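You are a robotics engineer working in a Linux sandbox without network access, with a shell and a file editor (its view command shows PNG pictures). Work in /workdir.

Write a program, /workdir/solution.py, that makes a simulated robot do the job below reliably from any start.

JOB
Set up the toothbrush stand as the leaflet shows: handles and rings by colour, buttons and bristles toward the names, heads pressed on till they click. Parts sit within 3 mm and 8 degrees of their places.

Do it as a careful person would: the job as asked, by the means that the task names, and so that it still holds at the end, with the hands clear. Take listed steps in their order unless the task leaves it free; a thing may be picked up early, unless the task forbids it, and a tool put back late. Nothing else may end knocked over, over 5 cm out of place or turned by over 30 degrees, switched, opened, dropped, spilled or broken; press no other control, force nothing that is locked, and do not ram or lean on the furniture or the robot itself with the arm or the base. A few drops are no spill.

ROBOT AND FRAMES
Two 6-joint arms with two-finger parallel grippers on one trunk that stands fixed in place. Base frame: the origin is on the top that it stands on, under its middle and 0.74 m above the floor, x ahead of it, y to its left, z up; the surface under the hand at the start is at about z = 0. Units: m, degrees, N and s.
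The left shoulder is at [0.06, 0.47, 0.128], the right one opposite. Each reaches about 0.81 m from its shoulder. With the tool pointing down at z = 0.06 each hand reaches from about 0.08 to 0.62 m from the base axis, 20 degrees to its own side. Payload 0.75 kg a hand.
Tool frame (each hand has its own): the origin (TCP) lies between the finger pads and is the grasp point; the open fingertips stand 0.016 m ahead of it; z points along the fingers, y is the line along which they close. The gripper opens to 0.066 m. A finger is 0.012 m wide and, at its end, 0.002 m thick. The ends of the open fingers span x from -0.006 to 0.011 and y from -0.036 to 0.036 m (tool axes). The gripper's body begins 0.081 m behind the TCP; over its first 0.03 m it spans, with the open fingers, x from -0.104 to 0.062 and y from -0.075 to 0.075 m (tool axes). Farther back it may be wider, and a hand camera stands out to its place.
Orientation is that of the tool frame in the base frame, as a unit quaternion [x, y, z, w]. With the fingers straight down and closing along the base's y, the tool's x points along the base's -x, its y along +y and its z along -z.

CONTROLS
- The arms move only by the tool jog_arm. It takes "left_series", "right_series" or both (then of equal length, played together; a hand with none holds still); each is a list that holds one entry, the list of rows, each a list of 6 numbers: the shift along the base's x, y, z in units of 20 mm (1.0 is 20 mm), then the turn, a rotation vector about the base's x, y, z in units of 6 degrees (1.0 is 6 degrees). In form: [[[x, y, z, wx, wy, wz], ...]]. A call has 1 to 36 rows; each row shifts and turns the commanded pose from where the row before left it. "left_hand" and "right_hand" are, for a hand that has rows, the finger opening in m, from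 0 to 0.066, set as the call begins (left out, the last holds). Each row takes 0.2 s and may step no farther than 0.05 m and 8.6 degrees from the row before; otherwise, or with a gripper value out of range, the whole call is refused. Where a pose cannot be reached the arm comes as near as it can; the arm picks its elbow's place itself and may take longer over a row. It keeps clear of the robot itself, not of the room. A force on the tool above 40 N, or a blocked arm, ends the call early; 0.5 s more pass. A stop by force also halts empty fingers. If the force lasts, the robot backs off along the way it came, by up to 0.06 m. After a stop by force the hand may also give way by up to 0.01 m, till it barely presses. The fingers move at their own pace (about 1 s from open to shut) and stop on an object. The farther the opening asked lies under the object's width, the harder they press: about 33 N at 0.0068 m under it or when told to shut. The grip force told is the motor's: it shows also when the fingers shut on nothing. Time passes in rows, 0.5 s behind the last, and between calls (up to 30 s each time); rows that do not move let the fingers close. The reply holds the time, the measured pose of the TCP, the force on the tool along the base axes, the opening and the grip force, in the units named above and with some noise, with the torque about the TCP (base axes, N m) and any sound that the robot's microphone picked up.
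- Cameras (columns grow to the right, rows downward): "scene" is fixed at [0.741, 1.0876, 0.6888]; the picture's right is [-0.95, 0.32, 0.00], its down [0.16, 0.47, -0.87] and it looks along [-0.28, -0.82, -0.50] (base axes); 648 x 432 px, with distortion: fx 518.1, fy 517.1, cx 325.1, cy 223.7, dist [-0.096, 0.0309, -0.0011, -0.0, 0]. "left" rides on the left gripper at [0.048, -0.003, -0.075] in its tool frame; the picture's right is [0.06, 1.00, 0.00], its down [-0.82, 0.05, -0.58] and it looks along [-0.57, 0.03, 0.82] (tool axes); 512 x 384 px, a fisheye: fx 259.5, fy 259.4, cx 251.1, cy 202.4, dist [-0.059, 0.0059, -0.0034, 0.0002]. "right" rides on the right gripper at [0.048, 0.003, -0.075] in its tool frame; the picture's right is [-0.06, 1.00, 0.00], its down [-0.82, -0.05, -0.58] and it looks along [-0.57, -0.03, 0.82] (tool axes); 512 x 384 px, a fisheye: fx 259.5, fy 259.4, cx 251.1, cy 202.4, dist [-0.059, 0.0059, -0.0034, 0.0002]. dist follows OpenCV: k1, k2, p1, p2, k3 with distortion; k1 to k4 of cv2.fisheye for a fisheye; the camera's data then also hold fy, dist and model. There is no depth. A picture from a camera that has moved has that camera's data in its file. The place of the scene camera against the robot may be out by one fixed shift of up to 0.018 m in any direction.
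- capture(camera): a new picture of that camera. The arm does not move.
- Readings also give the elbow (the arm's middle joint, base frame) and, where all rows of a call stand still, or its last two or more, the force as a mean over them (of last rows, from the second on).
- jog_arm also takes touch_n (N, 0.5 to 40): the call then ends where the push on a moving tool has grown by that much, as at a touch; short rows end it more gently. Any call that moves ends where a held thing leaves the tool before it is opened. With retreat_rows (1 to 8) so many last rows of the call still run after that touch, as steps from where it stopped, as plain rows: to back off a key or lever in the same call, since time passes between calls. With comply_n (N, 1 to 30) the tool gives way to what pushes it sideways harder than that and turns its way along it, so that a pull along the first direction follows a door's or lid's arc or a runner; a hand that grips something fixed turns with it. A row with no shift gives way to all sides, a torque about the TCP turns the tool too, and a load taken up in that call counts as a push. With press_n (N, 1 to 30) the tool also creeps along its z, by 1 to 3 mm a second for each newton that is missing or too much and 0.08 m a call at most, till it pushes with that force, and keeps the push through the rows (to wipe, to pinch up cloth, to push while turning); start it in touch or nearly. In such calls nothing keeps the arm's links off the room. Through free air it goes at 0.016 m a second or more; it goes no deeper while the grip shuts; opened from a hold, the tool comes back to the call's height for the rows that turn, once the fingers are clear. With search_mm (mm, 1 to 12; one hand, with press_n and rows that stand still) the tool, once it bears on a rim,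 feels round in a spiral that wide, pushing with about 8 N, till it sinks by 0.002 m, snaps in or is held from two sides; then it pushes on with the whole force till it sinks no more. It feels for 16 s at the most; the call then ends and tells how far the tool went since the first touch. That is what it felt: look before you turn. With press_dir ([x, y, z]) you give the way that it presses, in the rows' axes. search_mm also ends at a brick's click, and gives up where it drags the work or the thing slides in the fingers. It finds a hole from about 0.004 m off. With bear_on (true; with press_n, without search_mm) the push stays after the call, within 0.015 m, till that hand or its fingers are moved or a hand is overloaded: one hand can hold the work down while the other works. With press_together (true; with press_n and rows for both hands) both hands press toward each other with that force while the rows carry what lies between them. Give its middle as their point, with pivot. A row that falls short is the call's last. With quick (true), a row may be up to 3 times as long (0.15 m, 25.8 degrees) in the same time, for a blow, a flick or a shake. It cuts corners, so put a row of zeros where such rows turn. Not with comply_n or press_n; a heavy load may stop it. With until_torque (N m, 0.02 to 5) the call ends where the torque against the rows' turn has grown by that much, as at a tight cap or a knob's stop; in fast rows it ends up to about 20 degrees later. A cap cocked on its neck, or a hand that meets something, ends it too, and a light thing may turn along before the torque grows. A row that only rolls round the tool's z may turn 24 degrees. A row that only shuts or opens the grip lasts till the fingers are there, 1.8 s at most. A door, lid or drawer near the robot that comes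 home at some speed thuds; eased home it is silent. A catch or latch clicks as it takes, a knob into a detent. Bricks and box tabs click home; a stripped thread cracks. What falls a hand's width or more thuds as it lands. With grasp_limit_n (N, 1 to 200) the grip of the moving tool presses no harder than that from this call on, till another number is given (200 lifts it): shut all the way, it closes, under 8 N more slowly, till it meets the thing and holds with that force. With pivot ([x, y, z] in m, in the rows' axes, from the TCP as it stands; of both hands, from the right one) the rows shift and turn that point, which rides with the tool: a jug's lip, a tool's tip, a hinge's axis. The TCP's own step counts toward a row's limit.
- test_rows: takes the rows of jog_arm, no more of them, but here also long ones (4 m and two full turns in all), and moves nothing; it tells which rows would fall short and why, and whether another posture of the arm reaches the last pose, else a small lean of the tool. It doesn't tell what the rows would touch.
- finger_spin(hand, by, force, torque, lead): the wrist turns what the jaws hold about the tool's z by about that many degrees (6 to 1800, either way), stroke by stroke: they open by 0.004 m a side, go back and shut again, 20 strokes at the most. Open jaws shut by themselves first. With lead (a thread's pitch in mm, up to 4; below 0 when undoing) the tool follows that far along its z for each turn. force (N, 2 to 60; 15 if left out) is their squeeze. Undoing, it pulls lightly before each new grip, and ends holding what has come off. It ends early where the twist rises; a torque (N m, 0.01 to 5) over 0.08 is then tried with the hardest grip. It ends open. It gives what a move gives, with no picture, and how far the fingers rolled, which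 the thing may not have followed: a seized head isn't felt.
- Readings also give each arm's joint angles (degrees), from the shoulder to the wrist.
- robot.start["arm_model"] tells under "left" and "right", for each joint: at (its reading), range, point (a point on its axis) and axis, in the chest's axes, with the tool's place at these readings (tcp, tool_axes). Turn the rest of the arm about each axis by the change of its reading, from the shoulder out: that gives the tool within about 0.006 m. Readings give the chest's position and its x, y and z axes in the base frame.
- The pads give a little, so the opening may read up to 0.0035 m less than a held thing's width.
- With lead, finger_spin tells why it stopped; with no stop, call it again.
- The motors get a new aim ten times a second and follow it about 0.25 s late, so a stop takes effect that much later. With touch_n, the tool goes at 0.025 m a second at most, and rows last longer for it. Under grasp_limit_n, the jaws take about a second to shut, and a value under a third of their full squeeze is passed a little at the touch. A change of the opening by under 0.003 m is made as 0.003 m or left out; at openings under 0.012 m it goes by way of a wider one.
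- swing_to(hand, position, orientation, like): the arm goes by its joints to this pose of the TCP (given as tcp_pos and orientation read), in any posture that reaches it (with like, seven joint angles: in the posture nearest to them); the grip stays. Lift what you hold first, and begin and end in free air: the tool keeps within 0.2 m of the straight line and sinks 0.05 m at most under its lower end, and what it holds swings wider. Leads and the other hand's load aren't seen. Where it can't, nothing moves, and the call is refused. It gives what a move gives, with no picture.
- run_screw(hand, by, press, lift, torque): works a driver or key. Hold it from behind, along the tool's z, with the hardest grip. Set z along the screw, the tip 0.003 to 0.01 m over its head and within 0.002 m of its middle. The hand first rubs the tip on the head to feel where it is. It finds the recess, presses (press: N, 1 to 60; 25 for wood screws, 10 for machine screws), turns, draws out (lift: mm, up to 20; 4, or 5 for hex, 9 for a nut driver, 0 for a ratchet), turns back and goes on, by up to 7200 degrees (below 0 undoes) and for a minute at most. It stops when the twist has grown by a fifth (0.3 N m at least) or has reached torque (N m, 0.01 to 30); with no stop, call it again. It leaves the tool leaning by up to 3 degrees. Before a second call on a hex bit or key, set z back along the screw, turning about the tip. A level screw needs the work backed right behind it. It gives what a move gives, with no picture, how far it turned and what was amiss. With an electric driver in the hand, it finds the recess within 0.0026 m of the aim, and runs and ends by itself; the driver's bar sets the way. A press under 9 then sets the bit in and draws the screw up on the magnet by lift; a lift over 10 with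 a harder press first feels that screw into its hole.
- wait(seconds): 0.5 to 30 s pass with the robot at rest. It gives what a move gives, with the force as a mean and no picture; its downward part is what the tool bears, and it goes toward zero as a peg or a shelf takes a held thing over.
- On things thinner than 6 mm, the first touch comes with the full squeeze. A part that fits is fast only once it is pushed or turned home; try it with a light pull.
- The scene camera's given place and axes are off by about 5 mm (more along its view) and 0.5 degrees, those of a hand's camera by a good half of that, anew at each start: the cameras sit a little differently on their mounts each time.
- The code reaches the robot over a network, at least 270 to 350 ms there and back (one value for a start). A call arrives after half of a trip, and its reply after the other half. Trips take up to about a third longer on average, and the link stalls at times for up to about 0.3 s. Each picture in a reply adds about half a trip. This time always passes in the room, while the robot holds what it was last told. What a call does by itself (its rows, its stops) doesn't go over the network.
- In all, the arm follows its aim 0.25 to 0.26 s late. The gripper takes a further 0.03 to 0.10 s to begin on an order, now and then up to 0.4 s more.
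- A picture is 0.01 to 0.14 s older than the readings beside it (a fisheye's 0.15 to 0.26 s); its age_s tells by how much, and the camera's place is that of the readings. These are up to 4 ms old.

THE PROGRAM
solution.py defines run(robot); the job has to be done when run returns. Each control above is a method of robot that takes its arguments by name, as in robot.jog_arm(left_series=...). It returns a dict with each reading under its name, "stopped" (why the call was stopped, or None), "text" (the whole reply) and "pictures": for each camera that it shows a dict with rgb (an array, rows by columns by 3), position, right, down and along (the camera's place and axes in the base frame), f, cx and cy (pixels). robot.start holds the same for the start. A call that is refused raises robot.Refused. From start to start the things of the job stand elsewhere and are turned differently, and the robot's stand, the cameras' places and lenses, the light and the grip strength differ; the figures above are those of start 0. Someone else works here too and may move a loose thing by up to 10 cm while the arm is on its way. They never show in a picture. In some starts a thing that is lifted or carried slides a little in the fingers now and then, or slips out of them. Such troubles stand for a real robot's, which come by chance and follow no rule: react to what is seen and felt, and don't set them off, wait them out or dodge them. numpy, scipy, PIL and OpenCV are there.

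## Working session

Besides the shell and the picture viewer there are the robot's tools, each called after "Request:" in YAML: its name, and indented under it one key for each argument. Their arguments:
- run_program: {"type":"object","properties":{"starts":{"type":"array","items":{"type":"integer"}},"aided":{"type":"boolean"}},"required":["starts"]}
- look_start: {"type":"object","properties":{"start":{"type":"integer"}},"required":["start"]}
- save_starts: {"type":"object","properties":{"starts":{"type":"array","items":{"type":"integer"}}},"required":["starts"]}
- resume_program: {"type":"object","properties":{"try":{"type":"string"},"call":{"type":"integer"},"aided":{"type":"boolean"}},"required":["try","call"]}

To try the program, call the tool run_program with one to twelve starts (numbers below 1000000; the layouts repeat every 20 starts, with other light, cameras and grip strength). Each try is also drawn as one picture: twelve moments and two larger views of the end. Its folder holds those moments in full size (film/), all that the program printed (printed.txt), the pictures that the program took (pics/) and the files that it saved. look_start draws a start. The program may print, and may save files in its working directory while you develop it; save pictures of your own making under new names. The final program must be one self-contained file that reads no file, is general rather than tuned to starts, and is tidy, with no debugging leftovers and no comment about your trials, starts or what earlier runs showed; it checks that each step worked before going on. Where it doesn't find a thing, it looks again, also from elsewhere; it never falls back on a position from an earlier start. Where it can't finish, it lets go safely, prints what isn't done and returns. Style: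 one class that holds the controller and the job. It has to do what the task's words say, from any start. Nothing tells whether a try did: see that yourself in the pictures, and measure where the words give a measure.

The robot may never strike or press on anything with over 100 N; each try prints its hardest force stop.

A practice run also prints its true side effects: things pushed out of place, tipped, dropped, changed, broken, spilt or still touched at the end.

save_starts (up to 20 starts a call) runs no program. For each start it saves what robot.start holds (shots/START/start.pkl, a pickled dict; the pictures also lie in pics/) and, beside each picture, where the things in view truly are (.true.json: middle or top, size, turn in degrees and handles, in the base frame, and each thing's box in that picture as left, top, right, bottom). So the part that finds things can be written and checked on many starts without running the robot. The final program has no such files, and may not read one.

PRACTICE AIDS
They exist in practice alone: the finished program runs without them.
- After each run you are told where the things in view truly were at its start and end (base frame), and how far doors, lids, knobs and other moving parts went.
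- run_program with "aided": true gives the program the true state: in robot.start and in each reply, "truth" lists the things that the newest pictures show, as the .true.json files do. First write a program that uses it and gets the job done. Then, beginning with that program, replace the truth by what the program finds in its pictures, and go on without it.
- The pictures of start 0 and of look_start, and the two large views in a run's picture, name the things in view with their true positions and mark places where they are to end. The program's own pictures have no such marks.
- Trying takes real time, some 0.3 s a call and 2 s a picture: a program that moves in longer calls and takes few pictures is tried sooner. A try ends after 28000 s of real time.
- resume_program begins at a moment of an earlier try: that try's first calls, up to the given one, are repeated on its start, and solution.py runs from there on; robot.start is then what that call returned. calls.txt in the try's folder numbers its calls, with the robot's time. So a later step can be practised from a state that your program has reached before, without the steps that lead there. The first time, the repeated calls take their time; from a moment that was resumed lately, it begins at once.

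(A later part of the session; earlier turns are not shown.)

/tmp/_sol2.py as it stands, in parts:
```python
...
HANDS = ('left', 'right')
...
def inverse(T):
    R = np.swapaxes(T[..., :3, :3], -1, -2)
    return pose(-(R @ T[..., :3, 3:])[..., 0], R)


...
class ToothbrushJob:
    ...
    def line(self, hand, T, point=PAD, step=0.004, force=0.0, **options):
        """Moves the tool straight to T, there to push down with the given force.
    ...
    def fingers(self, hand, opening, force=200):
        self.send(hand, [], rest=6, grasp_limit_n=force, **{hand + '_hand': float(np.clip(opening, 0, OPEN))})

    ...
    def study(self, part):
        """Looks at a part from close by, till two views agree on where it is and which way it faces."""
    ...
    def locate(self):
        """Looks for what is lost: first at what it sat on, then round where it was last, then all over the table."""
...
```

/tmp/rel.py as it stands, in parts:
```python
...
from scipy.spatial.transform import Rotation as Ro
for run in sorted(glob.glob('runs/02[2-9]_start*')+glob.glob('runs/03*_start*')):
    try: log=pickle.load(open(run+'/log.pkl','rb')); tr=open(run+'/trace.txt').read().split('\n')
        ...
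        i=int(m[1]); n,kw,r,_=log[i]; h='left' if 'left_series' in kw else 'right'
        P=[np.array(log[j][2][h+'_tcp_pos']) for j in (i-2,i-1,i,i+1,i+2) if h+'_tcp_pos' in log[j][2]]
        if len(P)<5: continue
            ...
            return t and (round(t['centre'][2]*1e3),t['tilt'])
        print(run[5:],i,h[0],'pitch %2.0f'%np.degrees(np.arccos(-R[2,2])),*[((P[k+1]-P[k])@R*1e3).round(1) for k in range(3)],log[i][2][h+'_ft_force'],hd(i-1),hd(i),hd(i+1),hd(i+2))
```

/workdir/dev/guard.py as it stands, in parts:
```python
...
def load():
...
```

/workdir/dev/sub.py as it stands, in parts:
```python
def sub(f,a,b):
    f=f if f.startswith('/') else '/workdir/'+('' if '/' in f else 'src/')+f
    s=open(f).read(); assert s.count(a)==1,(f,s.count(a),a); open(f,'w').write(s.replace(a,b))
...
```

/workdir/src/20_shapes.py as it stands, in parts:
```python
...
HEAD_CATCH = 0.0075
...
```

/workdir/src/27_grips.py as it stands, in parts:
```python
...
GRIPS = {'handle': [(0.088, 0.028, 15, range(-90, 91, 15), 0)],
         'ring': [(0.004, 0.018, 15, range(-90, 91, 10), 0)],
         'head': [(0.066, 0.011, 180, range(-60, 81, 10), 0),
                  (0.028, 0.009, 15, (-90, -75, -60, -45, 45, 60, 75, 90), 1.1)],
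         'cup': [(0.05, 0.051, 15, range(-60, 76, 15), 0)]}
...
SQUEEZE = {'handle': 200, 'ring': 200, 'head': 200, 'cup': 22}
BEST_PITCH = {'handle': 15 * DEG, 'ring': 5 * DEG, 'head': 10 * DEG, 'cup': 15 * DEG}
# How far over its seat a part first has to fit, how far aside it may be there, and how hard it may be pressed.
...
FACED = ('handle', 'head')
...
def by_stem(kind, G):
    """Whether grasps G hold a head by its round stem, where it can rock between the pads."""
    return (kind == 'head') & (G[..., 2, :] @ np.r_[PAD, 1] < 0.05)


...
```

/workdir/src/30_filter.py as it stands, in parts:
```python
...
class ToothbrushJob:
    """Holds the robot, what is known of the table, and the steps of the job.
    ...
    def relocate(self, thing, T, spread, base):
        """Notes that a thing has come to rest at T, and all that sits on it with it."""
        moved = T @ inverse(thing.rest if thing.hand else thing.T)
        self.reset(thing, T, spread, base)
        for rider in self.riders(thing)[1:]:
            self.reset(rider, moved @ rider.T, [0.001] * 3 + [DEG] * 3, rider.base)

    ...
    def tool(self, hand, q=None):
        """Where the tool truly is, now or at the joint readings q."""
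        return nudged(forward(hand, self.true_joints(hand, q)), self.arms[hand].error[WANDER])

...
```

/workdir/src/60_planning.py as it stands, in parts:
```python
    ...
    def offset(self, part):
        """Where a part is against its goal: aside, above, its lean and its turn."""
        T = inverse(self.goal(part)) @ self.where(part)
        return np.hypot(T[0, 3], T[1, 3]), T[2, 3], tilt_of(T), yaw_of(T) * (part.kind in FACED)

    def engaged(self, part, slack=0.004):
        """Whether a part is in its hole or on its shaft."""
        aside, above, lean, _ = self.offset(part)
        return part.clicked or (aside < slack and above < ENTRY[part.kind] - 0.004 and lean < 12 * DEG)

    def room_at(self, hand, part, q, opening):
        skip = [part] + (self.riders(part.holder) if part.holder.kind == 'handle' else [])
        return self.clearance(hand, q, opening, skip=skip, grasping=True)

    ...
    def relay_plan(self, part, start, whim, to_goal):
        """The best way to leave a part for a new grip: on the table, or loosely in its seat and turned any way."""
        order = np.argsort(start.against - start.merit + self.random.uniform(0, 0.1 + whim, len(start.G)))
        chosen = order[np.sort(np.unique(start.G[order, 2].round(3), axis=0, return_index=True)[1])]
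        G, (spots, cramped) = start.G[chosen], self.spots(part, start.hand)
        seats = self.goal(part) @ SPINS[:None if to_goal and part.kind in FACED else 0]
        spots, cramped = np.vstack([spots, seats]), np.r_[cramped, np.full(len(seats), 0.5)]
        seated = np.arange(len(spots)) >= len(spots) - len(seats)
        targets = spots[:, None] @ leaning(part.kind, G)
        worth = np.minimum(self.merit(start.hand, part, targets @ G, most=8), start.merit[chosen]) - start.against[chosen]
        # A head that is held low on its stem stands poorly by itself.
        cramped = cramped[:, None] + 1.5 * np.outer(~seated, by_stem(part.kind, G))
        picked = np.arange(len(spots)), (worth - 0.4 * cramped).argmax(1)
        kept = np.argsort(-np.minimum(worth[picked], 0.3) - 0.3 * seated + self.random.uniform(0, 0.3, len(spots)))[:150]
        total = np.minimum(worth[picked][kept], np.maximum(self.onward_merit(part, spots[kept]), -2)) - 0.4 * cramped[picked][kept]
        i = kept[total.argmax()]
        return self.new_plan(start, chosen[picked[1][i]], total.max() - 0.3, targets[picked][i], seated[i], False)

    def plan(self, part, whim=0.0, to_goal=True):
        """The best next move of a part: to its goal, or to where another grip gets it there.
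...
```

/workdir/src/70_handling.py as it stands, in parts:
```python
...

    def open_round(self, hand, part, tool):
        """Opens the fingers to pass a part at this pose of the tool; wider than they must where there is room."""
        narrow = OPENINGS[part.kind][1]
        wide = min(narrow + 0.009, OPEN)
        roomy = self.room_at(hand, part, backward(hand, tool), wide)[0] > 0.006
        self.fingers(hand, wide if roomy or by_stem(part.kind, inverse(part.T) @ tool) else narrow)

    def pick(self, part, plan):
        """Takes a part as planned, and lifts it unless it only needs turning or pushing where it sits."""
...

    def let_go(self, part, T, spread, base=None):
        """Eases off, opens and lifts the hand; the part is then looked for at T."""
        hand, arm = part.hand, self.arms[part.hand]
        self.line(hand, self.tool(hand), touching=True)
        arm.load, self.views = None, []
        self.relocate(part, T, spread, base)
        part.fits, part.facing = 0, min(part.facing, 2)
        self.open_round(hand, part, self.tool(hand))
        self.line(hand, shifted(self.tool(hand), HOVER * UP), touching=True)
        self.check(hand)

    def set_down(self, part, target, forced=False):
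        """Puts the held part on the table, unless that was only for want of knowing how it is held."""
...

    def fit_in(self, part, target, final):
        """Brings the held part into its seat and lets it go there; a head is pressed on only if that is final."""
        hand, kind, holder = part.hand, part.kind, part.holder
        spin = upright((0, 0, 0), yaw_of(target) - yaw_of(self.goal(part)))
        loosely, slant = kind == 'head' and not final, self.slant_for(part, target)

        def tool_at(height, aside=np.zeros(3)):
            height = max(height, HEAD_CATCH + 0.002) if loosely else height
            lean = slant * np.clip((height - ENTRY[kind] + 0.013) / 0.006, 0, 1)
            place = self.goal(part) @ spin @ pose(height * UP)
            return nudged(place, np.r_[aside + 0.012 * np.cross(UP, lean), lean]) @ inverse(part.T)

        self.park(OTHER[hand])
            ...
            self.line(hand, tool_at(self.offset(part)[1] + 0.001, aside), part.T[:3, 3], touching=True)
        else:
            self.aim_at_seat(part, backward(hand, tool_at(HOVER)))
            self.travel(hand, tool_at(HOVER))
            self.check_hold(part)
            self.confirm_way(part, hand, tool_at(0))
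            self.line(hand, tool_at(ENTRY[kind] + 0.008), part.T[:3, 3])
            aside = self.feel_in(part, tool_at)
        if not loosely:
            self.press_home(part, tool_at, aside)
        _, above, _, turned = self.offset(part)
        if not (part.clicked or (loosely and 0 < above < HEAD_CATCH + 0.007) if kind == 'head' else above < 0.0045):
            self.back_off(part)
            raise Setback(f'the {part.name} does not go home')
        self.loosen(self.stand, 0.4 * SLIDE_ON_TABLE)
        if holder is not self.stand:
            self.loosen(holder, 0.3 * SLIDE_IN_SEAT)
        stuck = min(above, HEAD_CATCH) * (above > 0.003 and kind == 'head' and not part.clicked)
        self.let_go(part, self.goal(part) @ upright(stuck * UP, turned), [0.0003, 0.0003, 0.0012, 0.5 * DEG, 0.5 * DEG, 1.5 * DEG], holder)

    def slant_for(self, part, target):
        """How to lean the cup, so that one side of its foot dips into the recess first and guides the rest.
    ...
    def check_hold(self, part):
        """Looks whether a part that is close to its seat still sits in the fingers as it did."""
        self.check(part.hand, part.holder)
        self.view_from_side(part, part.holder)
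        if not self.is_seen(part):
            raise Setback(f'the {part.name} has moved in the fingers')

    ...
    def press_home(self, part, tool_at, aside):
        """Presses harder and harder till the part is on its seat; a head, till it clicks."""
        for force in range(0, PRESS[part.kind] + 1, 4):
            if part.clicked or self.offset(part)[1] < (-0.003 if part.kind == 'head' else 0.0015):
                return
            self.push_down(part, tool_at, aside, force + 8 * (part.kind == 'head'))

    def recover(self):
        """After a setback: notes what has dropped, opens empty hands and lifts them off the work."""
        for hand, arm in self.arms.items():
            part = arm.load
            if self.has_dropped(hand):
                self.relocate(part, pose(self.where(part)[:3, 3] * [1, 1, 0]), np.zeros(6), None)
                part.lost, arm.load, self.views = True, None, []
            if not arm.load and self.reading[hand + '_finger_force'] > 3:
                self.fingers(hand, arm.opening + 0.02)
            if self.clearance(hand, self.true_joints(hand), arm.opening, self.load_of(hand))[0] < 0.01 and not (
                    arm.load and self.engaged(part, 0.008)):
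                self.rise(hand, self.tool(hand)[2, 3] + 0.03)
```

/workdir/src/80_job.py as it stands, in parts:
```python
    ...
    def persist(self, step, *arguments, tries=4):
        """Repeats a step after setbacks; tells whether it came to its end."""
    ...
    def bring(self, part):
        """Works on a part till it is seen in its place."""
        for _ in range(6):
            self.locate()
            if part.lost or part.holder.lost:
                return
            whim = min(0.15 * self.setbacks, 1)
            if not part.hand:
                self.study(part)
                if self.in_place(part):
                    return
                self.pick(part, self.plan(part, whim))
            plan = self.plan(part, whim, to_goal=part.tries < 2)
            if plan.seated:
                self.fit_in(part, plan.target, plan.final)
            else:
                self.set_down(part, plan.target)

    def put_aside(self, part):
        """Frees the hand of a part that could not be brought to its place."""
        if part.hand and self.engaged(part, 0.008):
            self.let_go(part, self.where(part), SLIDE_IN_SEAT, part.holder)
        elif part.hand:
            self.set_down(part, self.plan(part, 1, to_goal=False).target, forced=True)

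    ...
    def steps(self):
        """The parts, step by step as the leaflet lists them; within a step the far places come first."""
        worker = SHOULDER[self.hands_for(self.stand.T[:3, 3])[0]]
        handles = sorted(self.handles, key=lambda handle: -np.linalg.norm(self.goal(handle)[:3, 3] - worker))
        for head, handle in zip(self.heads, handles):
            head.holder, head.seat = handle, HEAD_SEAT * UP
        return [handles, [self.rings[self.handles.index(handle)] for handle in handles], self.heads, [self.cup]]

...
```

```bash
cd /workdir && cat src/30_filter.py; grep -n "HEAD_CATCH\|tries\|clicked" src/*.py | cut -c1-170
```

```text
# ---------------------------------------------------------------- the controller and the job

FAR = 9.0
FITTED, THERE, HIDDEN, GONE = 'fitted', 'there', 'hidden', 'gone'
OFFSETS, FLEX, MOUNT, WANDER = slice(0, 6), slice(6, 9), slice(9, 15), slice(15, 21)
FLEXING = [1, 2, 4]
WANDER_SPREAD = np.array([0.0004] * 3 + [0.15 * DEG] * 3)
ARM_SPREAD = np.r_[np.array([1.5, 0.8, 0.8, 3, 2.5, 1.5]) * DEG, np.array([0.05, 0.2, 0.4]) * DEG,
                   [0.004] * 3, [0.35 * DEG] * 3, WANDER_SPREAD]
SAG = np.array([0, 0.13, 0.16, 0.6, 0.5, 0]) * DEG
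FRICTION = np.array([0.29, 0.1, 0.45, 0.08, 0.1, 0.36]) * DEG
FRICTION_PER_LOAD = np.array([0, 0.075, 0, 0.2, 0, 0]) * DEG
JOINT_SETS = (np.arange(1, 64)[:, None] >> np.arange(6) & 1).astype(bool)
PARKED = np.array([0, -25, 75, 0, 100, 0]) * DEG
HEIGHTS = {'leaflet': 0.275, 'stand': 0.04, 'block': 0.04, 'board': 0.04, 'cup': 0.08, 'handle': 0.16, 'ring': 0.02, 'head': 0.095}
SLIDE_ON_TABLE = np.array([0.002, 0.002, 0.0001, 0.0005, 0.0005, 1.2 * DEG])
SLIDE_IN_SEAT = np.array([0.0007, 0.0007, 0.0015, DEG, DEG, DEG])
SLACK_IN_STAND = {'handle': (0.7,), 'cup': (1, 3, 6)}
SLIDE_IN_HAND = np.array([0.0007, 0.0003, 0.0007, DEG, 1.5 * DEG, DEG])
SLIDE_UNSEEN = np.array([0.002, 0.0002, 0.002, 0.3 * DEG, 4 * DEG, 0.3 * DEG])
SLIDE_IN_GRASP = np.array([0.0003, 0.003, 0.0003, 1.5 * DEG, 0.8 * DEG, 1.5 * DEG])
BASES = np.array([[0.0, -0.59], [0.15, 0.59]])


class ToothbrushJob:
    """Holds the robot, what is known of the table, and the steps of the job.

    One Kalman filter holds the poses of all things together with what is wrong in the readings of
    the arms and in the places of the cameras. Every picture is fitted with the known outlines and
    fed to it, so the arms grow more exact as the work goes on.
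    """

    def __init__(self, robot):
        self.robot = robot
        self.reading = robot.start
        self.covariance = np.zeros((0, 0))
        self.things = []
        self.table = np.array([[-0.35, -0.59], [0.75, 0.59]])
        self.ceiling, self.overhang = HEIGHTS['leaflet'], 0.04
        self.random = np.random.default_rng(0)
        self.arms = {hand: self.new_arm(hand) for hand in HANDS}
        for hand in HANDS:
            self.guess_aim(hand)
        self.scene = Record(error=np.zeros(6), slot=self.new_slot([0.009] * 3 + [0.6 * DEG] * 3), blues=[], light=4.9)
        self.stand, self.leaflet, self.board, self.block, self.cup = map(
            self.new_thing, ('stand', 'leaflet', 'board', 'block', 'cup'))
        self.handles, self.rings = ([self.new_thing(kind, colour) for colour in COLOURS] for kind in ('handle', 'ring'))
        self.heads = [self.new_thing('head') for _ in COLOURS]
        for part, seat in zip(self.handles + [self.cup], SEATS['stand']):
            part.holder, part.seat = self.stand, seat
        for ring, handle in zip(self.rings, self.handles):
            ring.holder, ring.seat = handle, SHOULDER_Z * UP
        self.views, self.given_up, self.setbacks = [], [], 0

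    # ------------------------------------------------------------ the filter

    def new_slot(self, spread):
        n = len(self.covariance)
        self.covariance = np.pad(self.covariance, (0, len(spread)))
        self.covariance[n:, n:] = np.diag(np.square(spread))
        return slice(n, n + len(spread))

    def new_arm(self, hand):
        read = self.read_pose(hand)
        q = self.read_joints(hand)
        return Record(error=np.zeros(21), slot=self.new_slot(ARM_SPREAD), q=q,
                      mount=inverse(read) @ self.given_pose(self.robot.start['pictures'][hand]),
                      aim=None, lag=None, doubt=None, opening=self.reading[hand + '_gripper_width'],
                      pictured=None, view=None, load=None, trail=[], barred=[], blues=[], light=4.9)

    def new_thing(self, kind, colour=None):
        thing = Record(slot=self.new_slot(np.zeros(6)), name=f'{colour} {kind}' if colour else kind, kind=kind,
                       hue=colour or HUE_OF[kind], T=pose(-UP), hand=None, base=None, lost=True, fits=0, facing=0,
                       verdict=HIDDEN, missed=0, steady=0, excused=False, rest=None, holder=None, seat=None,
                       clicked=False, unsure=False, tries=0)
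        self.things.append(thing)
        return thing

    def reset(self, thing, T, spread, base=None):
        """Gives a thing a new resting pose, tied to that of its base if it has one."""
        thing.T, thing.hand, thing.base, thing.lost, thing.missed = T, None, base, False, 0
        self.covariance[thing.slot, :] = self.covariance[:, thing.slot] = 0
        if base:
            tie = lever(T[:3, 3] - base.T[:3, 3])
            self.covariance[thing.slot, :] = tie @ self.covariance[base.slot, :]
            self.covariance[:, thing.slot] = self.covariance[:, base.slot] @ tie.T
        self.loosen(thing, spread)

    def attach(self, part, hand, grip):
        """Notes that a part now rides with a tool, whose pads have drawn its point grip to their middle."""
        tool, change = self.tool(hand), np.eye(len(self.covariance))
        change[part.slot] -= lever(part.T[:3, 3] - tool[:3, 3]) @ self.tool_slope(hand)
        change[part.slot] = np.kron(np.eye(2), tool[:3, :3].T) @ change[part.slot]
        self.covariance = change @ self.covariance @ change.T
        part.rest, part.T, part.hand, part.base = part.T, inverse(tool) @ part.T, hand, None
        self.arms[hand].load, part.unsure, part.tries = part, part.kind == 'head', 0
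        rocking = by_stem(part.kind, inverse(part.T))
        self.loosen(part, SLIDE_IN_GRASP * [1, 1, 1, 1 + rocking, 1 + rocking, 1 + rocking])
        H, spread = np.zeros((2, len(self.covariance))), np.array([0.0002, (0.5 + 4 * rocking) * DEG])
        H[:, part.slot] = lever(part.T[:3, :3] @ grip)[1], np.r_[0, 0, 0, np.cross(part.T[:3, 2], [0, 1, 0])]
        self.correct(H / spread[:, None], -np.array([carry(part.T, grip)[1], part.T[1, 2]]) / spread)

    def relocate(self, thing, T, spread, base):
        """Notes that a thing has come to rest at T, and all that sits on it with it."""
        moved = T @ inverse(thing.rest if thing.hand else thing.T)
        self.reset(thing, T, spread, base)
        for rider in self.riders(thing)[1:]:
            self.reset(rider, moved @ rider.T, [0.001] * 3 + [DEG] * 3, rider.base)

    def riders(self, thing):
        """A thing and all that sits on it."""
        return [thing] + [rider for other in self.things if other.base is thing for rider in self.riders(other)]

    def bases(self, thing):
        """All that a thing sits on, from the top down."""
        return [thing.base] + self.bases(thing.base) if thing.base else []

    def loosen(self, thing, spread):
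        """Doubts the pose of a thing along with those of its riders; a held thing turns about the pads."""
        ties = np.zeros((len(self.covariance), 6))
        for rider in [thing] if thing.hand else self.riders(thing):
            ties[rider.slot] = lever(rider.T[:3, 3] - (PAD if thing.hand else thing.T[:3, 3])) * spread
        self.covariance += ties @ ties.T
        thing.steady = 0

    def correct(self, H, miss):
        """Takes in measurements that are scaled to a spread of one."""
        PH = self.covariance @ H.T
        gain = np.linalg.solve(H @ PH + np.eye(len(miss)), PH.T).T
        step = gain @ miss
        self.covariance = self.covariance - gain @ PH.T
        self.covariance = (self.covariance + self.covariance.T) / 2
        for owner in (*self.arms.values(), self.scene):
            owner.error = owner.error + step[owner.slot]
        for thing in self.things:
            thing.T = nudged(thing.T, step[thing.slot])

    def joint_error(self, hand, q):
        error = self.arms[hand].error
        total = error[OFFSETS].copy()
        total[FLEXING] += error[FLEX] * self.flex_load(hand, q)
        return total

    @staticmethod
    def flex_load(hand, q):
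        return weight_torque(hand, q)[FLEXING] - [8.0, 4.3, 0.0]

    def true_joints(self, hand, q=None):
        q = self.arms[hand].q if q is None else q
        return q + self.joint_error(hand, q)

    def tool(self, hand, q=None):
        """Where the tool truly is, now or at the joint readings q."""
        return nudged(forward(hand, self.true_joints(hand, q)), self.arms[hand].error[WANDER])

    def tool_slope(self, hand, q=None):
        """How the tool's true pose changes with the filter's state."""
        arm = self.arms[hand]
        q = arm.q if q is None else q
        J = jacobian(hand, self.true_joints(hand, q))
        slope = np.zeros((6, len(self.covariance)))
        slope[:, arm.slot] = np.hstack([J, J[:, FLEXING] * self.flex_load(hand, q), np.zeros((6, 6)), np.eye(6)])
        return slope

    def mount(self, hand):
        """The camera's pose in the tool's frame."""
        return nudged(self.arms[hand].mount, self.arms[hand].error[MOUNT])

    def where(self, thing):
        return self.tool(thing.hand) @ thing.T if thing.hand else thing.T

    def thing_slope(self, thing):
        slope = np.zeros((6, len(self.covariance)))
        if thing.hand:
            tool = self.tool(thing.hand)
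            slope = lever(tool[:3, :3] @ thing.T[:3, 3]) @ self.tool_slope(thing.hand)
        if thing.slot:
            slope[:, thing.slot] = np.kron(np.eye(2), tool[:3, :3]) if thing.hand else np.eye(6)
        return slope

    def aim_view(self, view):
        """Sets the view's pose from the filter and returns how it changes with the state."""
        if view.name == 'scene':
            view.T = nudged(view.given, self.scene.error)
            slope = np.zeros((6, len(self.covariance)))
            slope[:, self.scene.slot] = np.eye(6)
            return slope
        arm, q = self.arms[view.name], view.stances[view.name][0]
        tool = self.tool(view.name, q)
        view.T = tool @ self.mount(view.name)
        slope = lever(view.T[:3, 3] - tool[:3, 3]) @ self.tool_slope(view.name, q)
        slope[:, arm.slot][:, MOUNT] = np.kron(np.eye(2), tool[:3, :3])
        return slope

    def seeming_slope(self, view, thing):
        """How the pose in which a view shows a thing changes with the state."""
        camera = self.aim_view(view)
        return self.thing_slope(thing) - lever(self.where(thing)[:3, 3] - view.T[:3, 3]) @ camera

    def seeming_doubt(self, view, thing):
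        slope = self.seeming_slope(view, thing)
        return slope @ self.covariance @ slope.T

    # ------------------------------------------------------------ readings and pictures

    def read_pose(self, hand):
        return pose(self.reading[hand + '_tcp_pos'], Rotation.from_quat(self.reading[hand + '_orientation']).as_matrix())

    def read_joints(self, hand):
        q = np.array(self.reading[hand + '_joint angles'])[[0, 1, 3, 4, 5, 6]] * JOINT_SIGNS[hand] * DEG
        weight = np.array([1e4] * 3 + [1e3] * 3)
        A = np.vstack([jacobian(hand, q) * weight[:, None], 2e3 * np.eye(6)])
        miss = np.r_[gap(forward(hand, q), self.read_pose(hand)) * weight, np.zeros(6)]
        return q + np.linalg.lstsq(A, miss, rcond=None)[0]

    def take_reading(self, reply):
        self.reading = reply
        clicked = any(sound in str(reply.get('heard')) for sound in ('snap', 'click'))
        for hand, arm in self.arms.items():
            arm.q, arm.opening = self.read_joints(hand), reply[hand + '_gripper_width']
            if clicked and arm.load and arm.load.kind == 'head' and self.engaged(arm.load, 0.015):
                arm.load.clicked = True

    @staticmethod
    def given_pose(picture):
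        axes = np.array([picture['right'], picture['down'], picture['along']], float).T
        return pose(picture['position'], Rotation.from_matrix(axes).as_matrix())

    def capture(self, camera):
        view = self.new_view(camera, self.robot.capture(camera=camera)['pictures'][camera])
        self.views = self.views[-13:] + [view]
        return view

    def new_view(self, camera, picture):
        view = Record(name=camera, image=np.asarray(picture['rgb'], np.float32), given=self.given_pose(picture),
                      focal=np.array([picture['f'], picture.get('fy', picture['f'])]),
                      centre=np.array([picture['cx'], picture['cy']]), fisheye=picture.get('model') == 'fisheye',
                      dist=np.array(picture.get('dist', np.zeros(5)), float), veto=False)
        if camera in self.arms:
            arm = self.arms[camera]
            arm.q = joints_near(camera, view.given @ inverse(arm.mount), arm.q, 0.01)
            kept = 0 if arm.pictured is None else np.exp(-np.linalg.norm(arm.q - arm.pictured) / 0.4 - 0.02)
            wander = np.arange(len(self.covariance))[arm.slot][WANDER]
            arm.error[WANDER] *= kept
            self.covariance[wander, :] *= kept
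            self.covariance[:, wander] *= kept
            self.covariance[wander, wander] += (1 - kept ** 2) * WANDER_SPREAD ** 2
            arm.pictured = arm.q
            arm.view = view
        view.stances = {hand: (arm.q, arm.opening) for hand, arm in self.arms.items()}
        self.aim_view(view)
        height, width = view.image.shape[:2]
        view.grid = rays(view, np.stack(np.meshgrid(np.arange(1.5, width, 4), np.arange(1.5, height, 4)), -1)) @ view.T[:3, :3]
        self.mask_robot(view)
        self.sort_colours(view)
        return view

    def hand_mask(self, view, opening):
        """Pixels of a hand's camera that show its fingers or nothing."""
        rim = (cv2.blur(view.image.max(2), (5, 5)) < 12).astype(np.uint8)
        labels = cv2.connectedComponents(rim)[1]
        mask = rim * np.isin(labels, labels[[0, 0, -1, -1], [0, -1, 0, -1]])
        tool = view.T @ inverse(self.mount(view.name))
        for hull in FINGER_HULLS:
            for side in (-1, 1):
                self.draw_hull(mask, view, carry(tool, (hull + [0, opening / 2, 0]) * [1, side, 1]))
        return mask

    def mask_robot(self, view):
        """Finds the pixels that show the robot or nothing, and how far off it is there."""
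        depth = np.full(view.image.shape[:2], FAR, np.float32)
        balls = np.vstack([POST_BALLS] + [part for hand, (q, opening) in view.stances.items()
                                          for part in self.robot_balls(hand, q, opening)[2 * (hand == view.name):]])
        near = np.linalg.norm(balls[:, :3] - view.T[:3, 3], axis=1) - balls[:, 3]
        self.draw_balls(depth, view, balls[np.argsort(-near)], -np.sort(-near))
        if view.name in self.arms:
            depth[self.hand_mask(view, view.stances[view.name][1]) > 0] = 0
        depth[:2] = depth[-2:] = depth[:, :2] = depth[:, -2:] = 0
        view.depth = cv2.erode(depth, np.ones((5, 5), np.uint8))
        view.blocked = (view.depth < FAR).astype(np.uint8)

    @staticmethod
    def draw_hull(mask, view, corners):
        t = np.linspace(0, 1, 4)[:, None, None, None]
        uv = project(view, (corners[:, None] * t + corners * (1 - t)).reshape(-1, 3))
        cv2.fillConvexPoly(mask, cv2.convexHull(np.round(uv * 8).astype(np.int32)), 1, shift=3)

    @staticmethod
    def solid_depth(view, corners):
        """How far off a large convex solid is at each pixel, by way of a coarse grid of rays."""
        planes = ConvexHull(carry(inverse(view.T), corners)).equations
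        slope = view.grid @ planes[:, :3].T
        meets = -planes[:, 3] / np.where(slope == 0, 1e-9, slope)
        enters = np.where(slope < 0, meets, 0).max(-1).clip(0)
        depth = np.where(enters < np.where(slope > 0, meets, FAR).min(-1), enters, FAR)
        return cv2.resize(depth, view.image.shape[1::-1], interpolation=cv2.INTER_NEAREST)

    @staticmethod
    def draw_balls(mask, view, balls, values=1.0):
        local = carry(inverse(view.T), balls[:, :3])
        distance = np.linalg.norm(local, axis=1)
        ahead = local[:, 2] > (0.15 if view.fisheye else 0.6) * distance
        rows = np.c_[pixels(view, local), np.minimum(balls[:, 3] / distance * view.focal[0], 400), values + 0 * distance]
        for u, v, radius, value in rows[ahead]:
            cv2.circle(mask, (int(u * 8), int(v * 8)), int(radius * 8.6), value, -1, shift=3)

    def robot_balls(self, hand, q, opening):
        """The gripper, the forearm, the upper arm and the base of an arm, at the joint readings q."""
        balls = tool_balls(opening)
        upper, fore = (np.c_[links, np.full(len(links), LINK_RADIUS)] for links in arm_balls(hand, self.true_joints(hand, q)))
        return np.c_[carry(self.tool(hand, q), balls[:, :3]), balls[:, 3]], fore, upper, BASE_BALLS + np.r_[SHOULDER[hand], 0]

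    def balls_of(self, thing):
        balls = PART_BALLS.get(thing.kind, PEG_BALLS)
        return np.c_[carry(self.where(thing), balls[:, :3]), balls[:, 3]]

    def hidden_mask(self, view, thing, skip=()):
        """Pixels where something may stand in front of this thing."""
        reach = self.depth_of(view, thing)
        mask = (view.depth < reach).astype(np.uint8)
        for other in self.things:
            if other is thing or other.lost or other in skip:
                continue
            if other.kind in PART_BALLS and (thing.kind in SLABS or self.in_front(view, other, thing)):
                self.draw_balls(mask, view, self.balls_of(other))
            elif other.kind == 'leaflet' and (reach < FAR or self.in_front(view, other, thing)):
                mask |= self.solid_depth(view, carry(other.T, LEAFLET_BULK)) < reach
        return mask

    # ------------------------------------------------------------ fitting outlines

    def fit(self, view, thing, T, prior, start=None):
        """Fits a thing's outline to the edges in a view, from near pose T whose covariance is prior."""
        blocked = self.hidden_mask(view, thing) if thing.slot else np.zeros_like(view.blocked)
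        firm = np.zeros((7, 7))
        firm[:6, :6], firm[6, 6] = np.linalg.inv(prior + 1e-10 * np.eye(6)), (0.7 if thing.hand == view.name and thing.kind == 'head' else 0.2) ** -2
        x = np.r_[np.zeros(6) if start is None else start, 0]
        for reach in (7, 5, 4, 3, 2, 2):
            now = nudged(T, x[:6])
            eye = carry(inverse(now), view.T[:3, 3])
            if thing.slot:
                step = 2.5 * np.linalg.norm(eye) / view.focal[0]
                points, along, outward, kinds = outline(thing.kind, eye, step)
            else:
                points, along, outward, kinds = finger_outline(self.arms[thing.hand].opening)
            points, along, outward = carry(now, points), along @ now[:3, :3].T, outward @ now[:3, :3].T
            uv = project(view, points)
            slope = (project(view, points[:, None] + 1e-5 * np.eye(3)) - uv[:, None]) / 1e-5
            normals = unit(np.einsum('ni,nij->nj', along, slope)[:, ::-1] * [1, -1])
            pull = np.einsum('nij,nj->ni', slope, normals)
            sign = np.where((pull * outward).sum(1) < 0, -1, 1)[:, None]
            shown = (sample(1 - blocked.astype(np.float32), uv) > 0.9) & self.exposed(thing, points, view.T[:3, 3])
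            if shown.sum() < 12:
                return None
            uv, normals, pull, kinds = uv[shown], (normals * sign)[shown], (pull * sign)[shown], kinds[shown]
            J = np.c_[pull, np.cross(points[shown] - now[:3, 3], pull), kinds > 0]
            miss, strength = find_edges(view.image, uv, normals, reach, (kinds == 3) * 1.0 - (kinds == 2))
            miss = miss - x[6] * J[:, 6]
            trust = np.clip(strength / 8 - 0.25, 0, 1) / 0.4 ** 2
            step = np.zeros(7)
            for _ in range(4):
                weight = trust / (1 + ((miss - J @ step) / (0.25 * reach)) ** 2) ** 2
                step = np.linalg.solve(J.T @ (J * weight[:, None]) + firm, J.T @ (weight * miss) - firm @ x)
            x = x + step
        miss = miss - J @ step
        info = J.T @ (J * weight[:, None])
        pulled = J.T @ (weight * (miss + J @ x))
        grow = info[:6, 6] / (info[6, 6] + firm[6, 6])
        good = (np.abs(miss) < 0.8) & (strength > 3)
        return Record(nudge=x[:6], info=info[:6, :6] - np.outer(grow, info[6, :6]), pull=pulled[:6] - grow * pulled[6],
                      support=good.mean(), count=good.sum(), good=good, normals=normals)

    def exposed(self, thing, points, eye):
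        """Which of these points of a thing are not sunk in a slab or hidden behind its edge."""
        free = np.ones(len(points), bool)
        for slab in self.things if thing.kind in PROFILES else ():
            if slab.kind in SLABS and not slab.lost:
                top = SLABS[slab.kind][2]
                low = points[:, 2] < top - 0.0015
                through = points + (eye - points) * ((top - points[:, 2]) / np.maximum(eye[2] - points[:, 2], 1e-3))[:, None]
                for place in (points, through):
                    free &= ~(low & (np.abs(carry(inverse(slab.T), place)[:, :2]) < SLABS[slab.kind][:2] / 2).all(1))
        return free

    def absorb(self, view, thing, fit, limit=None):
        """Feeds a fit to the filter, unless it is more at odds with it than limit."""
        slope = self.seeming_slope(view, thing)
        size = 0.02 * np.linalg.norm(fit.nudge[:3]) + 0.003 * np.linalg.norm(fit.nudge[3:])
        distance = np.linalg.norm(self.where(thing)[:3, 3] - view.T[:3, 3])
        floor = np.square([0.0001 + 0.0004 * distance + size] * 3 + [0.06 * DEG + 5 * size] * 3)
        floor[3:] += (3 * DEG) ** 2 * (thing.kind == 'head' and thing.hand == view.name)
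        axis = np.r_[0, 0, 0, self.where(thing)[:3, 2]] * (thing.kind == 'head')
        soften = np.linalg.inv(np.eye(6) + fit.info @ (np.diag(floor) + (15 * DEG) ** 2 * np.outer(axis, axis)))
        scale = np.array([1e-3] * 3 + [1e-2] * 3)
        values, vectors = np.linalg.eigh(soften @ fit.info * np.outer(scale, scale))
        root, vectors = np.sqrt(values[values > 1e-4]), vectors[:, values > 1e-4]
        H, miss = (vectors * root).T / scale @ slope, vectors.T @ (soften @ fit.pull * scale) / root
        fit.odds = miss @ np.linalg.solve(H @ self.covariance @ H.T + np.eye(len(miss)), miss)
        if limit and fit.odds > limit:
            return False
        # A hand sees what it holds alike every time, so that further pictures add nothing.
        if not (thing.slot and thing.hand == view.name and thing.steady > 1 and fit.odds < 10):
            self.correct(H, miss)
        thing.steady += 1
        self.aim_view(view)
        return True

    def fit_fingers(self, view):
        """Finds how the camera sits on its hand from the edges of the fingers."""
        fingers = Record(kind='fingers', hand=view.name, T=np.eye(4), slot=None, steady=0)
        prior, tool = self.seeming_doubt(view, fingers), self.tool(view.name)
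        unsure = np.trace(prior[:3, :3]) > 0.002 ** 2
        starts = [np.r_[tool[:3, :3] @ [x, y, z], 0, 0, 0] for x in (-0.004, 0, 0.004) for y in (-0.004, 0, 0.004)
                  for z in (-0.005, 0, 0.005)] if unsure else [None]
        fits = [fit for fit in (self.fit(view, fingers, tool, prior, start) for start in starts) if fit]
        best = max(fits, key=lambda fit: fit.count, default=None)
        found = bool(best) and best.support > 0.7 and self.absorb(view, fingers, best, 60)
        self.mask_robot(view)
        return found
src/20_shapes.py:18:HEAD_CATCH = 0.0075
src/30_filter.py:77:                       clicked=False, unsure=False, tries=0)
src/30_filter.py:98:        self.arms[hand].load, part.unsure, part.tries = part, part.kind == 'head', 0
src/30_filter.py:220:        clicked = any(sound in str(reply.get('heard')) for sound in ('snap', 'click'))
src/30_filter.py:223:            if clicked and arm.load and arm.load.kind == 'head' and self.engaged(arm.load, 0.015):
src/30_filter.py:224:                arm.load.clicked = True
src/50_motion.py:221:    def settle(self, hand, T, point=PAD, tolerance=0.0004, tries=4):
src/50_motion.py:225:        for attempt in range(tries):
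src/50_motion.py:227:            if off < tolerance * (1 + attempt / tries) and np.linalg.norm(gap(self.tool(hand), T)[3:]) < 1.5 * DEG:
src/57_tracking.py:78:        """Observes a thing; if the view does not fit, tries whether it has slid a little."""
src/57_tracking.py:110:            if thing.verdict == GONE and not thing.clicked:
src/60_planning.py:17:        return part.clicked or (aside < slack and above < ENTRY[part.kind] - 0.004 and lean < 12 * DEG)
src/60_planning.py:118:        for start in [] if part.clicked else starts * 3:
src/70_handling.py:34:        stays = part.clicked or (plan.final and self.engaged(part) and abs(self.offset(part)[3]) < 30 * DEG)
src/70_handling.py:100:            height = max(height, HEAD_CATCH + 0.002) if loosely else height
src/70_handling.py:106:        part.tries += 1
src/70_handling.py:120:        if not (part.clicked or (loosely and 0 < above < HEAD_CATCH + 0.007) if kind == 'head' else above < 0.0045):
src/70_handling.py:126:        stuck = min(above, HEAD_CATCH) * (above > 0.003 and kind == 'head' and not part.clicked)
src/70_handling.py:220:            if part.clicked or self.offset(part)[1] < (-0.003 if part.kind == 'head' else 0.0015):
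src/80_job.py:15:        pressed = any(rider.clicked for rider in self.riders(part))
src/80_job.py:25:    def persist(self, step, *arguments, tries=4):
src/80_job.py:28:        for _ in range(tries):
src/80_job.py:55:            plan = self.plan(part, whim, to_goal=part.tries < 2)
src/80_job.py:94:                    self.persist(self.bring, part, tries=6)
src/80_job.py:95:                    self.persist(self.put_aside, part, tries=6)
```

```bash
cd /workdir && cp -r src /tmp/src_027 && python3 - <<'EOF'
exec(open('/workdir/dev/sub.py').read())
sub('20_shapes.py','HEAD_CATCH = 0.0075\n','')
sub('60_planning.py','''    def room_at(self''','''    def is_fast(self, part):
        """Whether a head is so far on its shaft that the handle would come along if it were lifted."""
        return part.clicked or (part.kind == 'head' and self.engaged(part) and self.offset(part)[1] > -0.002)

    def room_at(self''')
sub('60_planning.py','''"""The best way to leave a part for a new grip: on the table, or loosely in its seat and turned any way."""''',
 '''"""The best way to leave a part for a new grip: on the table, or a handle in its hole and turned any way."""''')
sub('60_planning.py',"SPINS[:None if to_goal and part.kind in FACED else 0]","SPINS[:None if to_goal and part.kind == 'handle' else 0]")
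sub('60_planning.py','''        cramped = cramped[:, None] + 1.5 * np.outer(~seated, by_stem(part.kind, G))
        picked = np.arange(len(spots)), (worth - 0.4 * cramped).argmax(1)
''','''        worth -= 0.6 * by_stem(part.kind, G)
        picked = np.arange(len(spots)), worth.argmax(1)
''')
sub('60_planning.py',"- 0.4 * cramped[picked][kept]","- 0.4 * cramped[kept]")
sub('60_planning.py',"[] if part.clicked else starts * 3","[] if self.is_fast(part) else starts * 3")
sub('70_handling.py',"stays = part.clicked or (","stays = self.is_fast(part) or (")
sub('70_handling.py','''    def open_round(self, hand, part, tool):''','''    def open_round(self, hand, part, tool, force=200):''')
sub('70_handling.py','''inverse(part.T) @ tool) else narrow)''','''inverse(part.T) @ tool) else narrow, force)''')
sub('70_handling.py','''        self.line(hand, self.tool(hand), touching=True)
        arm.load, self.views = None, []
        self.relocate(part, T, spread, base)
        part.fits, part.facing = 0, min(part.facing, 2)
        self.open_round(hand, part, self.tool(hand))
''','''        self.ease_off(hand)
        arm.load, self.views = None, []
        self.relocate(part, T, spread, base)
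        part.fits, part.facing = 0, min(part.facing, 2)
        force = SLACK_GRIP if part.kind == 'head' and not base else SQUEEZE[part.kind]
        if force == SLACK_GRIP:
            # The strain in the pads would flick a head over if they opened from a firm grip.
            self.fingers(hand, 0, force)
        self.open_round(hand, part, self.tool(hand), force)
''')
sub('70_handling.py','''    def let_go(self''','''    def ease_off(self, hand):
        self.line(hand, self.tool(hand), touching=True)

    def let_go(self''')
sub('27_grips.py',"BEST_PITCH =","SLACK_GRIP = 2\nBEST_PITCH =")
sub('70_handling.py','''    def fit_in(self, part, target, final):
        """Brings the held part into its seat and lets it go there; a head is pressed on only if that is final."""''',
'''    def fit_in(self, part, target):
        """Brings the held part into its seat, presses it home and lets it go there."""''')
sub('70_handling.py',"loosely, slant = kind == 'head' and not final, self.slant_for(part, target)","slant = self.slant_for(part, target)")
sub('70_handling.py',"            height = max(height, HEAD_CATCH + 0.002) if loosely else height\n","")
sub('70_handling.py','''        if not loosely:
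            self.press_home(part, tool_at, aside)
        _, above, _, turned = self.offset(part)
        if not (part.clicked or (loosely and 0 < above < HEAD_CATCH + 0.007) if kind == 'head' else above < 0.0045):
''','''        self.press_home(part, tool_at, aside)
        if kind == 'head' and not part.clicked:
            self.ease_off(hand)
            part.unsure = True
            self.check_hold(part)
        _, above, _, turned = self.offset(part)
        if not (self.is_fast(part) if kind == 'head' else above < 0.0045):
''')
sub('70_handling.py',"stuck = min(above, HEAD_CATCH) * (above > 0.003 and kind == 'head' and not part.clicked)","stuck = above * (kind == 'head' and not part.clicked)")
sub('70_handling.py','''            if not arm.load and self.reading[hand + '_finger_force'] > 3:
''','''            elif part and self.is_fast(part):
                self.put_aside(part)
            if not arm.load and self.reading[hand + '_finger_force'] > 1:
''')
sub('70_handling.py','''"""After a setback: notes what has dropped, opens empty hands and lifts them off the work."""''','''"""After a setback: notes what has dropped, leaves a head that is fast, opens empty hands and lifts them."""''')
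sub('80_job.py',"self.fit_in(part, plan.target, plan.final)","self.fit_in(part, plan.target)")
EOF
python3 - <<'EOF'
import pickle,numpy as np
log=pickle.load(open('/workdir/runs/027_start129/log.pkl','rb'))
print(sorted([r['left_finger_force'] for n,k,r,_ in log if r.get('left_gripper_width',0)>0.02 and r['left_finger_force']<10])[-12:])
EOF
cat > dev/only_heads.py <<'EOF'
def _only(self):
    self.persist(self.survey)
    for hand in HANDS: self.persist(self.calibrate, hand)
    self.steps()
    def one(part):
        self.locate()
        if not part.hand:
            self.study(part); self.pick(part, self.plan(part, 0, to_goal=False))
        self.set_down(part, self.plan(part, 0, to_goal=False).target, forced=True)
    for k, part in enumerate(self.heads + self.heads[:2]):
        if k == 3: GRIPS['head'] = GRIPS['head'][1:]
        self.persist(one, part, tries=2)
ToothbrushJob.do_job = _only
EOF
dev/build.sh dev/aid.py dev/trace.py dev/only_heads.py
```

```text
[0.2, 0.2, 0.2, 0.2, 0.2, 0.2, 0.2, 0.2, 0.2, 0.2, 0.2, 0.2]
2674 solution.py
```

Request:
run_program:
  starts: [149,133]
  aided: true

```text
start 149: the program ran to its end; ended at 828 s after 241 calls; force stops 0; side effects: none; picture: runs/028_start149/film.png
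truly, at the start (base frame, m): toothbrush stand middle [0.412, -0.074, 0.015], turned 122.0 degrees; teal brush handle middle [0.336, -0.421, 0.08], turned 77.0 degrees; teal marker ring middle [0.476, 0.147, 0.016], turned 25.0 degrees; blue brush handle middle [0.456, -0.419, 0.08], turned 100.0 degrees; blue marker ring middle [0.136, 0.119, 0.004], turned -113.0 degrees; pink brush handle middle [0.276, -0.421, 0.08], turned 85.0 degrees; pink marker ring middle [0.544, 0.134, 0.016], turned -92.0 degrees; yellow brush handle middle [0.396, -0.42, 0.08], turned 107.0 degrees; yellow marker ring middle [0.363, 0.158, 0.016], turned -91.0 degrees; green rinse cup middle [0.249, 0.264, 0.038], turned 31.0 degrees; fresh brush head middle [0.52, 0.196, 0.052], turned 91.0 degrees; fresh brush head middle [0.461, 0.194, 0.052], turned 91.0 degrees; fresh brush head middle [0.401, 0.193, 0.052], turned 91.0 degrees; fresh brush head middle [0.341, 0.191, 0.052], turned 91.0 degrees; leaflet middle [0.171, -0.138, 0.133], turned 92.0 degrees; peg board middle [0.429, 0.165, 0.014], turned 91.0 degrees
truly, at the end (base frame, m): toothbrush stand middle [0.412, -0.074, 0.015], turned 122.0 degrees; teal brush handle middle [0.336, -0.421, 0.08], turned 77.0 degrees; teal marker ring middle [0.477, 0.146, 0.016], turned 24.0 degrees; blue brush handle middle [0.456, -0.419, 0.08], turned 100.0 degrees; blue marker ring middle [0.136, 0.119, 0.004], turned -113.0 degrees; pink brush handle middle [0.276, -0.421, 0.08], turned 85.0 degrees; pink marker ring middle [0.545, 0.133, 0.016], turned -92.0 degrees; yellow brush handle middle [0.396, -0.42, 0.08], turned 107.0 degrees; yellow marker ring middle [0.365, 0.158, 0.016], turned -91.0 degrees; green rinse cup middle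 [0.249, 0.264, 0.038], turned 31.0 degrees; fresh brush head middle [0.303, -0.031, 0.04], turned 115.0 degrees; fresh brush head middle [-0.032, 0.189, 0.04], turned 115.0 degrees; fresh brush head middle [0.369, -0.299, 0.04], turned -43.0 degrees; fresh brush head middle [0.293, -0.581, 0.04], turned -30.0 degrees; handle block middle [0.366, -0.42, 0.012], turned 91.0 degrees; leaflet middle [0.171, -0.138, 0.133], turned 92.0 degrees
241 71 703s ['no free way for the left arm']

start 133: the program ran to its end; ended at 747 s after 238 calls; force stops 0; side effects: none; picture: runs/028_start133/film.png
truly, at the start (base frame, m): toothbrush stand middle [0.45, -0.105, 0.015], turned 101.0 degrees; teal brush handle middle [0.399, -0.346, 0.08], turned 59.0 degrees; teal marker ring middle [0.484, 0.166, 0.016], turned -27.0 degrees; blue brush handle middle [0.513, -0.382, 0.08], turned 82.0 degrees; blue marker ring middle [0.326, 0.136, 0.004], turned 161.0 degrees; pink brush handle middle [0.342, -0.328, 0.08], turned 67.0 degrees; pink marker ring middle [0.541, 0.112, 0.004], turned -30.0 degrees; yellow brush handle middle [0.456, -0.364, 0.08], turned 89.0 degrees; yellow marker ring middle [0.458, 0.213, 0.016], turned -20.0 degrees; green rinse cup middle [0.411, 0.358, 0.038], turned -34.0 degrees; fresh brush head middle [0.56, 0.249, 0.052], turned 92.0 degrees; fresh brush head middle [0.5, 0.246, 0.052], turned 92.0 degrees; fresh brush head middle [0.44, 0.244, 0.052], turned 92.0 degrees; fresh brush head middle [0.38, 0.241, 0.052], turned 92.0 degrees; leaflet middle [0.187, -0.032, 0.133], turned 91.0 degrees; peg board middle [0.469, 0.217, 0.014], turned 92.0 degrees
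truly, at the end (base frame, m): toothbrush stand middle [0.45, -0.105, 0.015], turned 101.0 degrees; teal brush handle middle [0.399, -0.346, 0.08], turned 59.0 degrees; teal marker ring middle [0.487, 0.167, 0.016], turned -27.0 degrees; blue brush handle middle [0.513, -0.382, 0.08], turned 82.0 degrees; blue marker ring middle [0.326, 0.136, 0.004], turned 161.0 degrees; pink brush handle middle [0.342, -0.328, 0.08], turned 67.0 degrees; pink marker ring middle [0.541, 0.112, 0.004], turned -30.0 degrees; yellow brush handle middle [0.456, -0.364, 0.08], turned 89.0 degrees; yellow marker ring middle [0.461, 0.214, 0.016], turned -20.0 degrees; green rinse cup middle [0.411, 0.358, 0.038], turned -34.0 degrees; fresh brush head middle [0.541, 0.019, 0.04], turned 42.0 degrees; fresh brush head middle [0.326, -0.51, 0.04], turned -128.0 degrees; fresh brush head middle [0.354, 0.081, 0.04], turned 166.0 degrees; fresh brush head middle [0.487, -0.551, 0.04], turned -78.0 degrees; handle block middle [0.427, -0.355, 0.012], turned 73.0 degrees
238 74 563s ['the grip on the head is amiss']
```

```bash
cd /workdir && sed -i "s/glob.glob('runs\/02\[2-9\]_start\*')+glob.glob('runs\/03\*_start\*')/glob.glob('runs\/'+sys.argv[1]+'_start*')/; s/(i-2,i-1,i,i+1,i+2)/(i-1,i,i+1,i+2,i+3)/; s/hd(i-1),hd(i),hd(i+1),hd(i+2))/[(log[j][2][h+'_gripper_width'],log[j][2][h+'_finger_force']) for j in (i+1,i+2)],hd(i),hd(i+1),hd(i+2),hd(i+3))/" /tmp/rel.py && python3 /tmp/rel.py 028; grep -n -B12 -A3 "SETBACK" runs/028_start133/trace.txt | cut -c1-200;  grep -n -B3 -A3 "SETBACK" runs/028_start149/trace.txt | cut -c1-200
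```

```text
028_start133 70 l pitch 11 [ 0.6  0.  -0.1] [-0.9 -0.3 -0. ] [ 0.9 -0.4  0. ] [-1.3, 3.2, -0.9] [(0.0108, 4.2), (0.0296, 0.2)] (40, 0) (40, 1) (40, 0) (40, 0)
028_start133 100 l pitch 30 [ 0.4  0.3 -0.3] [-1.4  0.6 -0.5] [ 0.1 -0.3 -0.1] [-6.5, 10.0, -0.7] [(0.0108, 4.2), (0.0296, 0.0)] (40, 1) (41, 1) (40, 0) (40, 0)
028_start133 129 l pitch 10 [-0.8  0.5 -1.1] [-0.2  1.2 -0.5] [0. 0. 0.] [-2.0, 2.0, -0.8] [(0.0108, 3.8), (0.0296, 0.0)] (41, 1) (42, 0) (40, 0) (40, 0)
028_start133 157 l pitch 44 [-0.4  0.6  0.5] [-0.9 -0.4 -0.3] [1.5 0.8 0. ] [-0.3, 1.4, 0.8] [(0.008, 13.7), (0.0304, 0.0)] (40, 0) (40, 0) (40, 0) (40, 0)
028_start133 184 r pitch 45 [-0.9 -0.6 -0.4] [1.  0.8 0.1] [-0.   0.1  0. ] [-8.6, -0.5, 0.2] [(0.012, 4.2), (0.03, 0.2)] (41, 0) (40, 0) (40, 0) (40, 0)
028_start133 233 r pitch 49 [-0.1 -0.   0.1] [-0.2  0.1  0.3] [ 0.1 -0.1  0. ] [0.7, -1.8, 0.8] [(0.0088, 3.6), (0.0296, 0.1)] (40, 1) (40, 1) (40, 1) (40, 0)
028_start149 76 l pitch 28 [-0.   0.1  0. ] [-1.2 -0.4 -1.5] [-0.3  0.   0.1] [-2.0, 4.2, 0.3] [(0.0108, 3.1), (0.0298, 0.2)] (40, 1) (42, 1) (40, 0) (40, 0)
028_start149 105 l pitch 20 [-0.2  0.6  0.1] [-0.1  0.8  0.2] [ 0.2 -1.   0. ] [7.5, -10.6, 3.5] [(0.0108, 2.9), (0.0298, 0.0)] (40, 1) (40, 0) (40, 0) (40, 0)
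028_start149 135 l pitch  0 [ 0.3  0.3 -0.3] [0.3 0.5 0.1] [ 0.  -0.8 -0.1] [-2.2, 5.9, -0.2] [(0.0108, 2.5), (0.0208, 0.0)] (41, 1) (41, 2) (40, 0) (40, 0)
028_start149 165 l pitch 63 [ 0.1  0.2 -0.2] [-0.  -0.1  0.3] [ 0.   0.  -0.1] [0.3, -0.3, -3.3] [(0.012, 3.3), (0.03, 0.0)] (40, 2) (40, 1) (40, 1) (40, 0)
028_start149 198 r pitch 44 [-0.3 -0.3 -0.1] [-0.4 -0.1 -0.1] [ 0.  -0.4  0.4] [-0.8, -3.7, 0.6] [(0.0121, 3.2), (0.0301, 0.0)] (40, 0) (40, 0) (40, 1) (40, 1)
028_start149 236 r pitch 48 [-0.2  0.  -0.3] [0. 0. 0.] [0. 0. 0.] [-2.7, -3.5, -0.6] [(0.012, 2.7), (0.03, 0.0)] (40, 0) (40, 1) (40, 0) (40, 0)
128-   #59 r head0*:H()e[0,0,-1]y0t1/3
129-184 [417s] let_go head0*  
130-   shut 0.012 4.2
131-   #60 r head0:F
132-189 [423s] study head1
133-   in_place head1 False [ 237.2 -135.7    0.3 -119.3] 3 e[-1,-1,0]y0
134-   plan head1 right relay [ 0.32 -0.55] pitch 45 w 0.009 worth -0.68
135-189 [433s] pick head1 
136-   #61 r stan:F(0.40,1.00,1.00,170,1)e[-1,0,0]y-1 boar:F head1:F(0.71,1.00,0.80,73,6)e[-1,-1,0]y0 head2:F head3:F
137-   #62 r stan:F(0.43,1.00,0.95,173,0)e[-1,0,0]y-1 boar:F head1:F(0.83,0.96,0.69,99,4)e[-1,0,0]y0 head2:F
138-   #63 r stan:F(0.30,1.00,1.00,104,0)e[-1,0,0]y-1 boar:T head1:F(0.86,0.94,0.75,136,4)e[-1,-1,0]y0
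139-   shut 0.012 30.3
140:SETBACK 200 the grip on the head is amiss
141-200 [455s] recover
142-202 [457s] study head1
143-   #64 r stan:F(0.43,0.98,1.00,172,0)e[-1,-1,0]y-1 boar:F head1:F(0.91,0.99,0.72,86,1)e[-2,1,0]y0 head2:F head3:F
108-   #50 l stan:F(0.48,0.99,0.95,171,3)e[0,-2,0]y-0 boar:F tring:F pring:F yring:F head3*:F(0.73,0.73,0.79,124,1)e[2,-3,-1]y-4q0.69/0.00
109-   plan head3* left relay [-0.02 -0.19] pitch 61 w None worth -0.88
110-152 [358s] set_down head3* 
111:SETBACK 152 no free way for the left arm
112-152 [364s] recover
113-   plan head3* left relay [-0.03  0.19] pitch 61 w None worth -1.06
114-152 [367s] set_down head3* 
```

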